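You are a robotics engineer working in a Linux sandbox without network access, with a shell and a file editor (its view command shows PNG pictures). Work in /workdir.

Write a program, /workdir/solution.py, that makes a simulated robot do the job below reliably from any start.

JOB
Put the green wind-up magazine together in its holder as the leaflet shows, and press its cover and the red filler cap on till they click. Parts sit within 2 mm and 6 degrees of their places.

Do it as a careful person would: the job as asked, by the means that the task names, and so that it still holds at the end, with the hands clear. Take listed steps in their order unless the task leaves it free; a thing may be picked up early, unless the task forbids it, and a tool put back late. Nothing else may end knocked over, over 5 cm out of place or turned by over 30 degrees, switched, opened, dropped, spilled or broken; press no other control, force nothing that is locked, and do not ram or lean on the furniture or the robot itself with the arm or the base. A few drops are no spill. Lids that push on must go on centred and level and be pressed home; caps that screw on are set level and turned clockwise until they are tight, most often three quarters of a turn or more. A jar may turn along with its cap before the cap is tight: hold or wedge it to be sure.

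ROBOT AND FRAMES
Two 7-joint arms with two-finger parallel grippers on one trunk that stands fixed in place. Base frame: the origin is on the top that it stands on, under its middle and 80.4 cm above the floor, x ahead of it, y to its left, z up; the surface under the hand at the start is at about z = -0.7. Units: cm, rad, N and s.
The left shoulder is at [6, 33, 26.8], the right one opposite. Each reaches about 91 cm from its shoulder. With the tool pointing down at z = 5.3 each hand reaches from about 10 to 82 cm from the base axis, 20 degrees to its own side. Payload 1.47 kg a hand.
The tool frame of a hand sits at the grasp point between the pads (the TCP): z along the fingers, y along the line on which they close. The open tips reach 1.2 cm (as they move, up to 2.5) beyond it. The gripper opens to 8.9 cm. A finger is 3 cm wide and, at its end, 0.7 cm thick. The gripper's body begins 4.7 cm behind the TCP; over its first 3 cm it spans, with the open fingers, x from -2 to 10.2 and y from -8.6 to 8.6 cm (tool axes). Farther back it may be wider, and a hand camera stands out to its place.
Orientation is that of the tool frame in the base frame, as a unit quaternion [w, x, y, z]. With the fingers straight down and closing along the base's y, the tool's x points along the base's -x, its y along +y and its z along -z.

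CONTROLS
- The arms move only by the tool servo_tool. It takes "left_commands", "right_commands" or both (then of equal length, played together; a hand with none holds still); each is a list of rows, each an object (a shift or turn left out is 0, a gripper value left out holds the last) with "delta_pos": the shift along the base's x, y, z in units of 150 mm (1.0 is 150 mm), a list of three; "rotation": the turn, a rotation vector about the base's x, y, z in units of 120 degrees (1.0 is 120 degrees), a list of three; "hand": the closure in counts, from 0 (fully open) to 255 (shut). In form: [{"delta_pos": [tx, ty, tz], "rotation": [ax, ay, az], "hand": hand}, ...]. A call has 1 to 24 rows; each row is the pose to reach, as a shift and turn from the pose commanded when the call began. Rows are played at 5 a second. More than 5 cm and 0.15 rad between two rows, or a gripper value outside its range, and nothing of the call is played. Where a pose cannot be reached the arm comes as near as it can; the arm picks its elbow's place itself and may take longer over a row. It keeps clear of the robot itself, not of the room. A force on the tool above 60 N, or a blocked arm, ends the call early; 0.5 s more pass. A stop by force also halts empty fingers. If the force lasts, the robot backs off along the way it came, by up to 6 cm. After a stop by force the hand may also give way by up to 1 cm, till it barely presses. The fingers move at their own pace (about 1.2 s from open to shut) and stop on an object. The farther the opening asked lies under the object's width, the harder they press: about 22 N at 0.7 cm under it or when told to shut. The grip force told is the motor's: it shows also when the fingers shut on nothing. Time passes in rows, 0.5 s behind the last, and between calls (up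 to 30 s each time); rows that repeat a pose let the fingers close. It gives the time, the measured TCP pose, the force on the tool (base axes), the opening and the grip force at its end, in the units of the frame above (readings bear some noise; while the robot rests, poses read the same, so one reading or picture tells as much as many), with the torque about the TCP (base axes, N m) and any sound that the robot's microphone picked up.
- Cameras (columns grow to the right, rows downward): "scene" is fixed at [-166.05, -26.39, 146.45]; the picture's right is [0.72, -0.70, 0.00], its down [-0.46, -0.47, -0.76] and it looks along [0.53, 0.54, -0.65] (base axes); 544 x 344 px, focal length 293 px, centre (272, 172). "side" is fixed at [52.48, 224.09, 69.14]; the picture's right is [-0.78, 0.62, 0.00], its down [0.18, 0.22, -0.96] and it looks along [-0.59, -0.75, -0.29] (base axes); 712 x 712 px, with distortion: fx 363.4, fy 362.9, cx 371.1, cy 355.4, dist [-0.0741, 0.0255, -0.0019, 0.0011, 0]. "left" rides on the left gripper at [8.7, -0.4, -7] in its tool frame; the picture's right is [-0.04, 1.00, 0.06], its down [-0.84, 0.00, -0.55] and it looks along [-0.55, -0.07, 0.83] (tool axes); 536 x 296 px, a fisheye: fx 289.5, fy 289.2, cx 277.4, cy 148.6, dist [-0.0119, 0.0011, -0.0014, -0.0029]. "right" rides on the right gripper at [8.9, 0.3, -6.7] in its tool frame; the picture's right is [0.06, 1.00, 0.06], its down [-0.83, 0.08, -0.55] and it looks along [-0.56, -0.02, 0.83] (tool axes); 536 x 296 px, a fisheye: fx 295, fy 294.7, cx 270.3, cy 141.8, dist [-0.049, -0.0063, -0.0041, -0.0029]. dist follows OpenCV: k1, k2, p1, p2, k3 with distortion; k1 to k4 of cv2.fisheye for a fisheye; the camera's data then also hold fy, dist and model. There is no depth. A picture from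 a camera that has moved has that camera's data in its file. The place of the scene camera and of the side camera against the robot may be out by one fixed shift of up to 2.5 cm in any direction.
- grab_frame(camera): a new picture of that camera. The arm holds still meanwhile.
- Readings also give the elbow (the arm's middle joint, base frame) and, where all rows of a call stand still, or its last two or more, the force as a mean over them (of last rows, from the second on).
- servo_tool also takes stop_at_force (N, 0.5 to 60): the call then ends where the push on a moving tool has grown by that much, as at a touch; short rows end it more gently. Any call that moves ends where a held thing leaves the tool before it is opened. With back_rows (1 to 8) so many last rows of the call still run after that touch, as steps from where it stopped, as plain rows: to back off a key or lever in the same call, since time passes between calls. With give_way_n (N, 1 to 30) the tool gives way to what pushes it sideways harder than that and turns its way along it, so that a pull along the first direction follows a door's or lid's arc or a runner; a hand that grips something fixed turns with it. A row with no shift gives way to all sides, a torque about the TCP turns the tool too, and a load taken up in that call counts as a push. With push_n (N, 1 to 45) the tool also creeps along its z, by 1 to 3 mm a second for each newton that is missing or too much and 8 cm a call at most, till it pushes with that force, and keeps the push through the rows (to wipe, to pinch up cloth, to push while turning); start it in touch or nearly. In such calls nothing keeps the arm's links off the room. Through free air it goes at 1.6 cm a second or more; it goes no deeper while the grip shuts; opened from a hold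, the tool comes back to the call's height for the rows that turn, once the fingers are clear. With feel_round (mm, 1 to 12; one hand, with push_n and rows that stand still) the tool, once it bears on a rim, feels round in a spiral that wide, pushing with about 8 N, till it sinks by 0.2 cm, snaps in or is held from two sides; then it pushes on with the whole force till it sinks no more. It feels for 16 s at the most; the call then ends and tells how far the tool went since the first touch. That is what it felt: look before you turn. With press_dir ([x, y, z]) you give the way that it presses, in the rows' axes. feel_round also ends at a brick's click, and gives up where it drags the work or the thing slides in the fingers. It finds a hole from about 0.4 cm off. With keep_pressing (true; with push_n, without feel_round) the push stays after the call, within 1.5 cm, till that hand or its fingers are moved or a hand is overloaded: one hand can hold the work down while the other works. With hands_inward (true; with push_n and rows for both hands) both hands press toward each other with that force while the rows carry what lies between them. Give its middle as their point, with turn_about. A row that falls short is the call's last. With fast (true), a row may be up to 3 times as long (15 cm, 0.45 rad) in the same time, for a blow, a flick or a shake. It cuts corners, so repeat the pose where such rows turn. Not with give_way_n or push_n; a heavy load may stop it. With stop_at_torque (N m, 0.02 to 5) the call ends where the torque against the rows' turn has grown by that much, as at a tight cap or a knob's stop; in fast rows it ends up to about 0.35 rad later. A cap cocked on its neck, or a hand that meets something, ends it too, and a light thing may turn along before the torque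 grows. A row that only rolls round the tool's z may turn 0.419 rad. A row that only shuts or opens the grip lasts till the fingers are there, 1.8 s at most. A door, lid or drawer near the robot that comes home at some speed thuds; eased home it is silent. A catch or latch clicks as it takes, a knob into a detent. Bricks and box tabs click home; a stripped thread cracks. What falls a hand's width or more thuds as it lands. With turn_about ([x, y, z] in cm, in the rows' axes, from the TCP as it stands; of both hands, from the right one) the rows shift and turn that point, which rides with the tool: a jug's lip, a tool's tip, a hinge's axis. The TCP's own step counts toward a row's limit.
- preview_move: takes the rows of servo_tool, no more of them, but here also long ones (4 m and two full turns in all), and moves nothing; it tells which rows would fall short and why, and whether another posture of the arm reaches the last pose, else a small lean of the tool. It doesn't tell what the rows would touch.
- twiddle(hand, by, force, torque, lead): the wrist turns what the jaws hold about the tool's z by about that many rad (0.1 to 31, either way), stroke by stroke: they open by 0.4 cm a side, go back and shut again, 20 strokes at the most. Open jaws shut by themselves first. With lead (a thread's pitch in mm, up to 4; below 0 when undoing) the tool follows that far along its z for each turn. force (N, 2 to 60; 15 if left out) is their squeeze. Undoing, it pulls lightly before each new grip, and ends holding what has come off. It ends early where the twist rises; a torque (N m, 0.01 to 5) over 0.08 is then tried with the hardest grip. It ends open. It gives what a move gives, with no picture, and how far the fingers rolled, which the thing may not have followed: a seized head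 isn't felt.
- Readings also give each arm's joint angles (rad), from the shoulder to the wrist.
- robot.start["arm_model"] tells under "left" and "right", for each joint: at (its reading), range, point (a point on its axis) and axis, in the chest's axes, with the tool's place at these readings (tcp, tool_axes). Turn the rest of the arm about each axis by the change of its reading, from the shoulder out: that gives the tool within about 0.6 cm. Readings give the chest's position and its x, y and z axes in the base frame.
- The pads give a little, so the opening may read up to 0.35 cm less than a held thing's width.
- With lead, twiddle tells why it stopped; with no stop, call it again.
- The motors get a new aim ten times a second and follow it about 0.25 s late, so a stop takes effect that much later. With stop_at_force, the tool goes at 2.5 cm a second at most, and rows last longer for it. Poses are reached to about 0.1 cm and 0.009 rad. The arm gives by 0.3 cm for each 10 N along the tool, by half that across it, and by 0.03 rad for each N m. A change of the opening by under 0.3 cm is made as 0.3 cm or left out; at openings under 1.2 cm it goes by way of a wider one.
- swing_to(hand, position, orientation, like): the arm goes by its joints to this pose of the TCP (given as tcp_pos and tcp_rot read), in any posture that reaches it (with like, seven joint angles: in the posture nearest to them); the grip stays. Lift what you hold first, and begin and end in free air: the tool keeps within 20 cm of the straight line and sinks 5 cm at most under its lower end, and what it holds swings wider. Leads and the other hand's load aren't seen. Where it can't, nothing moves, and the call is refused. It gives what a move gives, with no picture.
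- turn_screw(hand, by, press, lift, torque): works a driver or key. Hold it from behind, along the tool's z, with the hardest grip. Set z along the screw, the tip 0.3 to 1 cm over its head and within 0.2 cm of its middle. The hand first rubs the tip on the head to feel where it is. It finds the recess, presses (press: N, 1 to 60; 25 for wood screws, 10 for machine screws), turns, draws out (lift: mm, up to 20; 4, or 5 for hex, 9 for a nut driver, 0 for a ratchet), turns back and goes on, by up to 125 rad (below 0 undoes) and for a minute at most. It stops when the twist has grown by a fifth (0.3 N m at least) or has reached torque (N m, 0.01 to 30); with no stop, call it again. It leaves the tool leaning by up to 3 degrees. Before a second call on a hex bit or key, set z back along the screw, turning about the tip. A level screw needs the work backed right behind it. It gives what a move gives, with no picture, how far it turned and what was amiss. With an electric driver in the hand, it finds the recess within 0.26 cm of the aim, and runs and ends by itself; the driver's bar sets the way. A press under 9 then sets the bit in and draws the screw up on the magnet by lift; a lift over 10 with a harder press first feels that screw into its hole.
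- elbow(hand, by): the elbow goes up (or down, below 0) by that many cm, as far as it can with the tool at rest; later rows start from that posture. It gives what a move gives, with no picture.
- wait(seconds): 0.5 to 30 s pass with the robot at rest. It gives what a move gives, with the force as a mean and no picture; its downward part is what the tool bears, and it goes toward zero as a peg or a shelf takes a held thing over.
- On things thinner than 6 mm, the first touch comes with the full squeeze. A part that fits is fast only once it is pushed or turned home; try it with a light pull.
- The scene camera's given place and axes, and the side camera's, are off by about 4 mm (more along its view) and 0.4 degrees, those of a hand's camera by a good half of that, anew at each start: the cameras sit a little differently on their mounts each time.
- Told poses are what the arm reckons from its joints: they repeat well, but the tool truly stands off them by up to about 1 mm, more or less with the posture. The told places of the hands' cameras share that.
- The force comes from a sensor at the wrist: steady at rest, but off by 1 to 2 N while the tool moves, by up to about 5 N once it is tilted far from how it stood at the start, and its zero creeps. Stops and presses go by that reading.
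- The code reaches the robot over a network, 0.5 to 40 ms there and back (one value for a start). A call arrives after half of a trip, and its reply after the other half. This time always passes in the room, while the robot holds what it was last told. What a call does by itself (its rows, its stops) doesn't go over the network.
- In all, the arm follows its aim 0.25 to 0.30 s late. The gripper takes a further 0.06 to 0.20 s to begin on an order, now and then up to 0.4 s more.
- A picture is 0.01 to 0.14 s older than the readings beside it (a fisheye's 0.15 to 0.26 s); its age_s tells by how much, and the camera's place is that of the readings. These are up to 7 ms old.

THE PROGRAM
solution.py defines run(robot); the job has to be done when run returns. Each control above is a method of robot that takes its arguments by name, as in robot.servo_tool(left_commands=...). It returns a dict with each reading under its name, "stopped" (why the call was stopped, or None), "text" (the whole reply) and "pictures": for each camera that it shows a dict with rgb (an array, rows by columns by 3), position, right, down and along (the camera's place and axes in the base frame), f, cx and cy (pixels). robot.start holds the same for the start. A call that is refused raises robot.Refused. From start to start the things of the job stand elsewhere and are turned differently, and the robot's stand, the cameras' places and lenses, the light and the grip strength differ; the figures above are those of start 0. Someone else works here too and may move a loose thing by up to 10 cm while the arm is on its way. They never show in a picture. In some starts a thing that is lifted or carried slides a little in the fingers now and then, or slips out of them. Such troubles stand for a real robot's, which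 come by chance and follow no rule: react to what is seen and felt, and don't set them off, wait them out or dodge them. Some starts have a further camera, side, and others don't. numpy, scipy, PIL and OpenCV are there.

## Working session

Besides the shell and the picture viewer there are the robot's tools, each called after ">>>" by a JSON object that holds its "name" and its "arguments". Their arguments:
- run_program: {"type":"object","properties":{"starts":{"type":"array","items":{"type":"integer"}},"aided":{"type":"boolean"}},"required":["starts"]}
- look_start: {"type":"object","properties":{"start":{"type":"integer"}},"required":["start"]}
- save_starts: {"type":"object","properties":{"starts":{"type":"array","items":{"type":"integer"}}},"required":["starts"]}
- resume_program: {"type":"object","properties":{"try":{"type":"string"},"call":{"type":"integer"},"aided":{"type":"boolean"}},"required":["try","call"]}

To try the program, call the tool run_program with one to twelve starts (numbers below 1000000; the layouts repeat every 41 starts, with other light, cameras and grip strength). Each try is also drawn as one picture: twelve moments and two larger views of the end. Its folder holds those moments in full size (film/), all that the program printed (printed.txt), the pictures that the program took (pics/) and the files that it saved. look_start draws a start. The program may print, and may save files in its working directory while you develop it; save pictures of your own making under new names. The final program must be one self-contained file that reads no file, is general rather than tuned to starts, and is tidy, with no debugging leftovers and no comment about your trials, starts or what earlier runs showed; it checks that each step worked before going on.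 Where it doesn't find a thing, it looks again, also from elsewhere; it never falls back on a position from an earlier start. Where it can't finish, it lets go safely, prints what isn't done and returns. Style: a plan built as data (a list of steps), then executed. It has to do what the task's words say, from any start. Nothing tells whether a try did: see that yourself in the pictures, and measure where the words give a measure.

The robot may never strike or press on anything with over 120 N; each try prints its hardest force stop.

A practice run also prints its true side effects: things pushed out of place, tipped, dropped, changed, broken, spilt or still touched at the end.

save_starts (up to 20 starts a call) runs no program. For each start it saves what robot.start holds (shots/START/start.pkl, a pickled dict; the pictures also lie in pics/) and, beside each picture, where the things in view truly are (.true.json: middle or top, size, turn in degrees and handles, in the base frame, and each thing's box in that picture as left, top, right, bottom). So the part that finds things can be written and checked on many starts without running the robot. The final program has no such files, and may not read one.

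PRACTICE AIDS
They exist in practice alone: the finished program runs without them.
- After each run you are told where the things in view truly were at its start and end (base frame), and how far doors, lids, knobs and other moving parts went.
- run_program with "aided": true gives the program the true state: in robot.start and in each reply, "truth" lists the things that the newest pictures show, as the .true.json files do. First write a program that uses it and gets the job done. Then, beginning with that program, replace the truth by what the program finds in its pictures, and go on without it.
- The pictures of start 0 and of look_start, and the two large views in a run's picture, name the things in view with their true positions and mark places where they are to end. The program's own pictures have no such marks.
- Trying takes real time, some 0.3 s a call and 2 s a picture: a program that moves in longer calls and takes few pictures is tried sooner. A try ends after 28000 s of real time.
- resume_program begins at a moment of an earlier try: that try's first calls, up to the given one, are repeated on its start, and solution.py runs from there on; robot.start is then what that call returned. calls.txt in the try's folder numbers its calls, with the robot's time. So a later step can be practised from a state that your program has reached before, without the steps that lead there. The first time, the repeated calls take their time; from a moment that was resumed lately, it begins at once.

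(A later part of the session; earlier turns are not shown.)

```bash
cd /workdir && wc -l src/*.py && cat src/i_job.py
```

```text
   80 src/a_head.py
   74 src/b_solids.py
  114 src/c_shapes.py
  161 src/d_fit.py
  204 src/e_arm.py
  109 src/f_space.py
  195 src/g_find.py
  326 src/h_bench.py
  421 src/i_job.py
 1684 total
# ---------------------------------------------------------------- assembling

@dataclass
class Seat:
    """A part's place in the shell's frame, and how the fingers fit in beside it there."""
    at: tuple
    depth: float               # of the finger tips under the part's top
    slack: float               # a part that stops higher than this has missed its seat
    grips: tuple = ((0, 0),)   # headings of the fingers' width, and offsets along it
    proud: float = 0.0         # how much higher it rests till it is pressed home
    lead: float = 0.0          # how far in front of its stop it is lowered, to be pushed back against that

    def goal(self, size):
        return Pose(np.add(self.at, (self.lead, 0, 0)) * size[[0, 0, 1]], np.eye(3))


SEATS = {
    DRUM: Seat((*PINS[1], BED), 0.8, 1.2, ((0, 0), (-0.7, 0))),
    WHEEL: Seat((*PINS[0], BED), 0.9, 1.2, ((0, 0), (0.6, -0.55), (-0.6, -0.55))),
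    IDLER: Seat((*PINS[2], BED), 0.8, 1.2, ((-0.4, 0.55),)),
    FEED: Seat((*PINS[3], BED), 0.8, 1.2, ((0.5, 0), (1.1, 0.55), (-0.1, 0.55))),
    TUBE: Seat((5.82, 1.75, BED), 0.95, 0.3, lead=0.15),
    BALLAST: Seat((5.48, -0.85, BED), 0.8, 0.3, ((np.pi / 2, 0),)),
    COVER: Seat((0, -0.04, RIM), 1.3, 0.22, proud=0.2),
    CAP: Seat((*FILLER_HOLE, RIM + COVER.top - 0.36), 0.85, 0.6, ((0, 0), (np.pi / 2, 0)), proud=0.2)}
NUDGES = ((0, -0.08), (0.1, 0), (0, 0.08), (-0.1, 0), (0.18, -0.05), (-0.18, -0.05), (0.16, 0.08))
WIDE_PLAY, CLOSE_PLAY = 1.4, 0.55  # of the open fingers round a part, on the bench and in the magazine


@dataclass
class Move:
    """A part's move: the tool's pose in the part's frame, and the part's goal in the holder's."""
    arm: Arm
    part: Thing
    grip: Pose
    goal: Pose
    into_seat: bool

    @property
    def width(self):
        return width_across(self.part, self.grip.axes)

    @property
    def held(self):
        """The part where the fingers now have it."""
        return self.part.moved_to(self.arm.pose.carry(self.grip.inverse()))


def width_across(part, axes):
    """The part's width between the fingers of a tool that has these axes in the part's frame."""
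    return -2 * part.shape.solids[0].low[np.abs(axes[:2, 1]).argmax()] * part.state[SCALE]


def grip_pose(part, heading, depth, offset=0.0, pitch=0.0):
    """The tool's pose in the part's frame, with the middle of the tips' edge `depth` under the part's top."""
    axes = tool_axes(heading, pitch)
    tips = np.r_[offset * axes[:2, 0], (part.shape.top - depth) * part.state[STRETCH]]
    return Pose(tips - tip_reach(width_across(part, axes)) * axes[:, 2], axes)


def deep_grip(part, heading, off_centre, pitch):
    """The size of the patch held, and the grip, with the tips as deep as the bench and a round part's disc allow."""
    shape, edge = part.shape, np.linspace(-1.5, 1.5, 61)
    flat = 0.03 if shape.turns == ROUND else min(1.5, width_across(part, tool_axes(heading + np.pi / 2)) / 2)
    offset = off_centre * (1.1 + flat)
    along, rise = (offset + edge) * np.cos(pitch), edge * np.sin(pitch)
    ground = np.full(len(edge), 0.3)
    if shape.turns == ROUND:
        hub, disc = shape.solids[:2]
        ground[along ** 2 < 1.2 * (disc.radius ** 2 - hub.radius ** 2)] = disc.high[2] + 0.17
    depth = shape.top - (ground - rise).max()
    patch = min(depth - rise[abs(along) <= flat].min(), flat + along[-1], flat - along[0])
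    return patch, grip_pose(part, heading, depth, offset, pitch)


def backed_off(tool, distance):
    return tool.shifted(-distance * tool.axes[:, 2])


class Job(Bench):
    """The steps of the assembly."""

    def __init__(self, robot):
        super().__init__(robot)
        self.carrying = None
        self.clicks_before = {}

    @property
    def clicks(self):
        return sum(arm.clicks for arm in self.arms)

    @property
    def carry_level(self):
        """The height at which a part's foot passes over the magazine."""
        return self.shell.world((RIM + COVER.top if COVER in self.fitted else BED + DRUM.top) * UP)[2] + 1.1

    def play(self, pose):
        return CLOSE_PLAY if self.holder.covers(pose.position, 2) else WIDE_PLAY

    def room_to_grip(self, arm, part, pose, grip):
        """The room that arm and fingers have to take or leave the part in that pose."""
        tool, opening = pose.carry(grip), width_across(part, grip.axes) + self.play(pose)
        room = self.space.room_at(arm, [tool, tool.shifted(4 * UP), backed_off(tool, 9)], opening)
        near = [other.spheres() for other in self.others(part.shape)
                if room > -np.inf and np.linalg.norm(other.position - pose.position) < 25]
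        if not near:
            return room
        gap = gap_between(np.vstack([tip_spheres(tool, opening), hand_spheres(tool, opening)]), np.vstack(near))
        return min(room, max(6 * gap, gap))

    def seat_grips(self, part):
        """For either arm and way round: the room at the part's seat, the arm, and the grip that fits in best there."""
        def offers(arm):
            for (pitch, worth), (heading, offset) in product(LEANS.items(), seat.grips):
                grip = grip_pose(part, heading + flip * np.pi, seat.depth - 1.2 * abs(pitch), offset * (-1) ** flip, pitch)
                tool = self.holder.pose.carry(seat.goal(part.size)).carry(grip)
                yield min(worth, self.space.room_at(arm, [tool, tool.shifted(3 * UP)], width_across(part, grip.axes))), grip

        seat, grips = SEATS[part.shape], []
        for arm, flip in product(self.arms, (0, 1)):
            if arm is not self.too_far:
                grips.append(self.choose(offers, [arm]))
        return grips

    def direct_move(self, part, grips):
        """The room, the arm and the move with which the part is best taken by one of these grips and seated."""
        def offers(arm):
            for seat_room, _, grip in (entry for entry in grips if entry[1] is arm):
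                twist = arm.polar(self.holder.pose.carry(goal).carry(grip))[3]
                for same in sorted(alike, key=lambda same: abs(arm.polar(same.pose.carry(grip))[3] - twist)):
                    room = self.room_to_grip(arm, part, same.pose, grip)
                    yield min(room, seat_room), Move(arm, same, grip, goal, True)
                    if room >= AMPLE:
                        break

        goal, turns = SEATS[part.shape].goal(part.size), part.shape.turns
        alike = [part.moved_to(part.pose.turned(2 * np.pi * step / turns)) for step in range(turns)]
        return self.choose(offers)

    def any_grips(self, arm, part):
        """All grips on the part, leaning ones too, each with its room."""
        headings = {ROUND: 24, 2: 4, 1: 2 if part.shape is COVER else 4}[part.shape.turns]
        headings = 2 * np.pi * np.arange(headings) / headings
        for pitch, off_centre, heading in product((0, 0.25, -0.25, -0.5, 0.5, 0.75), (0, 0.5, -0.5, 1, -1), headings):
            patch, grip = deep_grip(part, heading, off_centre, pitch)
            if patch > 0.3:
                yield min(4 * patch, self.room_to_grip(arm, part, part.pose, grip)), grip
        for offset, heading in product((0, 0.55, -0.55), headings):
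            grip = grip_pose(part, heading, SEATS[part.shape].depth, offset)
            yield self.room_to_grip(arm, part, part.pose, grip), grip

    def best_move(self, part):
        """Straight into the seat if there is room for that; else to a place on the bench from which there is."""
        room, move, grips = -np.inf, None, self.seat_grips(part)
        if not self.perched(part.pose):
            room, _, move = self.direct_move(part, grips)
        if room < 0.9:
            wanted, arm, grip = self.choose(lambda arm: self.any_grips(arm, part))
            wanted = min(wanted, 1.5, max(seat_room for seat_room, _, _ in grips))
            for there in self.free_places(part):
                if room + 0.3 >= wanted:
                    break
                spare = min(wanted, self.room_to_grip(arm, part, there.pose, grip))
                if spare > room + 0.3:
                    spare = min(spare, self.direct_move(there, grips)[0])
                if spare > room + 0.3:
                    room, move = spare, Move(arm, part, grip, self.holder.pose.inverse().carry(there.pose), False)
        if room < -1:
            self.too_far = None
            raise Trouble(f"no hand has room to take the {part.shape.name}")
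        return move

    def calibrate_cameras(self):
        moves = [self.direct_move(part, self.seat_grips(part)) for part in self.loose.values()]
        for arm in dict.fromkeys(arm for room, arm, _ in moves if room > 0):
            self.calibrate(arm)

    def check_hold(self):
        move = self.carrying
        if move.arm.opening < move.width - 0.5:
            self.carrying = None
            self.loose[move.part.shape] = move.part.moved_to(move.held.pose.at_height(self.level))
            raise Trouble(f"the {move.part.shape.name} is not in the fingers")

    def sight_part(self, part, views):
        """Measures the part in the pictures that the hand takes on its way down to it."""
        around, expected = self.others(part.shape), part.moved_to(part.pose)
        if len(views) == 1:
            measure(views, part, around)
        refine(views, part, around)
        if support(views[-1:], part, around) < 0.22:
            self.refuted.append(expected)
            raise Trouble(f"the {part.shape.name} is not where it was seen")

    def pick(self, move):
        arm, part = move.arm, move.part
        opening, views = move.width + self.play(part.pose), []
        arm.set_opening(opening)
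        if not self.travel(arm, part.pose.carry(backed_off(move.grip, 9))):
            raise Trouble(f"there is no way to the {part.shape.name}")
        for height in (3.0, 2.0):
            views.append(arm.look())
            self.sight_part(part, views)
            arm.slide(part.pose.carry(backed_off(move.grip, height)))
        if arm.lower(part.pose.carry(move.grip), 0.0) < 0.3:
            arm.set_opening(0)
        if abs(arm.opening - move.width) > 0.3:
            arm.barred.append(part.pose.carry(move.grip))
            arm.set_opening(max(opening, arm.opening + CLOSE_PLAY))
            raise Trouble(f"the fingers could not close on the {part.shape.name}")
        self.measure_grip(move)
        self.carrying = move
        self.lift(move)
        self.check_hold()

    def lift(self, move):
        move.arm.rise(self.carry_level + move.grip.position[2], 1.0)

    def measure_grip(self, move):
        """Notes how the part lies in the fingers, which have squared it and centred it between them."""
        view, part = move.arm.look(), move.part
        squared = view.tool.carry(move.grip.inverse())
        along = np.cross(view.tool.axes[:, 1], UP)
        position = squared.position + along * (along @ (part.position - squared.position))
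        part.state[[X, Y, YAW]] = *position[:2], turn_between(np.eye(3), squared.axes)[2]
        fit([view], [part], part.free(0.02, X, Y), (3, 2, 1.5), self.others(part.shape))
        move.grip = part.pose.inverse().carry(view.tool)
        self.loose[part.shape] = part

    def carry(self, move, tool):
        arrived = self.travel(move.arm, tool, move.grip.local(move.part.pose.local(move.part.spheres()[:, :3])))
        self.check_hold()
        if not arrived:
            raise Trouble(f"there is no way to carry the {move.part.shape.name}")

    def let_go(self, move):
        """Opens the fingers and leaves the part where it is."""
        self.loose[move.part.shape], self.carrying = move.held, None
        move.arm.set_opening(move.width + CLOSE_PLAY)
        self.lift(move)

    def put_down(self, move, pose):
        self.carry(move, pose.at_height(self.carry_level).carry(move.grip))
        move.arm.lower(pose.carry(move.grip), 0.6, 1.0)
        self.check_hold()
        self.let_go(move)

    def sight_holder(self, view, around):
        """Corrects the holder's place for the arm's error in its present posture."""
        fit([view], [self.holder, self.shell], self.holder.free(0.1, X, Y) + self.holder.free(0.01, Z, YAW),
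            (4, 3, 2, 1.5), around)

    def allow_for_slide(self, move, view):
        """Notes it if the part has slid down in the fingers."""
        held = move.held
        slide = max(np.arange(0, 1.0, 0.05), key=lambda slide: support([view], held.moved_to(held.pose.shifted(-slide * UP)), ()))
        if slide > 0.17:
            move.grip = move.grip.shifted(slide * UP)

    def line_up(self, move):
        """Brings the part over its seat, by way of a place from which the camera sees the shell."""
        def over_seat():
            return self.holder.pose.carry(move.goal).at_height(self.carry_level).carry(move.grip)

        arm, shape = move.arm, move.part.shape
        asides = ((-2, 7.5, 0), (-2, -7.5, 0), (0, 0, 0)) if shape is COVER else ((-4, 0, 0), (-2, 0, 0), (0, 0, 0))
        lookouts = [over_seat().shifted(over_seat().axes @ aside) for aside in asides]
        self.carry(move, max(lookouts, key=lambda pose: min(1.0, self.space.room_at(arm, [pose], arm.opening))))
        view = arm.look()
        self.allow_for_slide(move, view)
        self.sight_holder(view, [*self.others(shape), move.held])
        arm.slide(over_seat(), 1.0)
        self.check_hold()

    def insert(self, move):
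        def goal():
            return self.holder.pose.carry(move.goal).carry(move.grip).shifted(seat.proud * UP)

        def short():
            self.check_hold()
            return arm.pose.position[2] > goal().position[2] + seat.slack and self.clicks == self.clicks_before[shape]

        arm, shape, seat = move.arm, move.part.shape, SEATS[move.part.shape]
        self.clicks_before[shape] = self.clicks
        arm.lower(goal(), 0.5, seat.slack)
        if short():
            self.allow_for_slide(move, arm.look())
        if short() and shape.turns == ROUND:
            arm.slide(arm.aim, rests=3, push_n=10, press_dir=[0, 0, -1], feel_round=3)
        for nudge in NUDGES:
            if short():
                nudged = goal().shifted(self.holder.pose.axes[:, :2] @ nudge)
                arm.rise(arm.aim.position[2] + 0.3)
                arm.slide(nudged.at_height(arm.aim.position[2]))
                arm.lower(nudged, 0.5, np.inf)
        if short():
            raise Trouble(f"the {shape.name} did not go in")
        if seat.lead:
            arm.slide(arm.aim.shifted(-(seat.lead + 0.4) * self.holder.pose.axes[:, 0]), 0.04, stop_at_force=3.5)
        self.let_go(move)

    def check_seated(self, arm, shape):
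        """Feels the height of the part's top, and sees where it lies."""
        seat = SEATS[shape]
        seated = Thing(shape, self.shell.world(np.array(seat.at)), self.holder.state[YAW], self.holder.size)
        higher = self.touch(arm, seated.world(shape.top * UP) + seat.proud * UP, 0.35)
        arm.slide(arm.aim.shifted(6 * UP), 1.0, opening=FULL_OPENING)
        view = arm.look()
        part = self.loose[shape] = seated.moved_to(seated.pose.shifted((higher + seat.proud) * UP))
        self.sight_holder(view, self.things)
        refine([view], part, self.things)
        off, merit = np.hypot(*(self.shell.local(part.position) - seat.at)[:2]), support([view], part, self.things)
        if not -0.3 < higher < 0.2 or merit < 0.1 or (merit > FAIR and off > 0.2):
            raise Trouble(f"the {shape.name} does not sit in its place")
        del self.loose[shape]
        self.fitted[shape] = seated

    def seat(self, shape):
        """Takes the part to its seat, by way of a handier place if need be."""
        for _ in range(3):
            move = self.best_move(self.locate(shape))
            if move.into_seat or move.arm in self.holder_for:
                self.calibrate(move.arm)
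            if not self.perched(move.part.pose):
                move.part.state[Z] = self.level
            self.pick(move)
            if move.into_seat:
                self.line_up(move)
                self.insert(move)
                self.check_seated(move.arm, shape)
                return
            self.put_down(move, self.holder.pose.carry(move.goal))
        raise Trouble(f"the {shape.name} could not be brought within reach of its seat")

    def press_home(self, shape):
        """Presses on the middle of the part till it clicks. One that would not click is first set on anew."""
        if shape not in self.fitted:
            self.seat(shape)
        arm, top = self.working, self.fitted[shape].world(shape.top * UP)
        self.hover(arm, [top])
        higher = self.touch(arm, top, 0.5)
        for _ in range(3):
            arm.slide(arm.aim, rests=12, push_n=45, press_dir=[0, 0, -1])
            higher = self.touch(arm, top, 0.5)
            if self.clicks > self.clicks_before[shape]:
                break
        arm.rise(top[2] + 6)
        if self.clicks == self.clicks_before[shape]:
            self.loose[shape] = self.fitted.pop(shape)
            raise Trouble(f"the {shape.name} did not click")
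        if higher > 0.3:
            raise Trouble(f"the {shape.name} clicked but stands too high")

    def recover(self):
        """Sets what is held down on the bench, and lifts the hand off the work."""
        move = self.carrying
        self.setbacks += 1
        if move:
            self.lift(move)
            places = (there.pose for there in self.free_places(move.held)
                      if self.room_to_grip(move.arm, move.part, there.pose, move.grip) >= 1.5)
            for pose in chain(islice(places, 3), [move.part.pose]):
                try:
                    self.put_down(move, pose)
                except Trouble as trouble:
                    print(f"Setting it down: {trouble}.")
                if not self.carrying:
                    break
            else:
                move.arm.lower(move.arm.aim.at_height(self.level + move.grip.position[2]), 0.6)
                self.let_go(move)
        if self.working:
            self.working.rise(self.level + 11)

    def withdraw(self):
        if self.working:
            self.travel(self.working, self.working.chain(self.working.parking)[2], least=0.5)


# ---------------------------------------------------------------- the plan

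@dataclass
class Step:
    what: str
    action: callable
    arguments: tuple = ()
    tries: int = 2


PLAN = [
    Step("find the holder", Job.find_holder),
    Step("park the arms", Job.make_room),
    Step("survey the bench", Job.survey),
    Step("calibrate the cameras", Job.calibrate_cameras, tries=3),
    *[Step(f"seat the {shape.name}", Job.seat, (shape,), 10) for shape in (DRUM, WHEEL, IDLER, FEED, TUBE, BALLAST)],
    Step("lay the cover on", Job.seat, (COVER,), 10),
    Step("press the cover till it clicks", Job.press_home, (COVER,), 3),
    Step("set the filler cap in", Job.seat, (CAP,), 10),
    Step("press the filler cap till it clicks", Job.press_home, (CAP,), 3),
]


def carry_out(job, step, robot):
    for arm in job.arms:
        arm.barred.clear()
    for _ in range(step.tries):
        try:
            step.action(job, *step.arguments)
            return True
        except (Trouble, robot.Refused) as trouble:
            print(f"Trying to {step.what}: {trouble}.")
            job.recover()
    return False


def run(robot):
    job, left = Job(robot), list(PLAN)
    while left and carry_out(job, left[0], robot):
        left.pop(0)
    job.withdraw()
    print("Not done: " + "; ".join(step.what for step in left) + "." if left else "The magazine is assembled.")
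```

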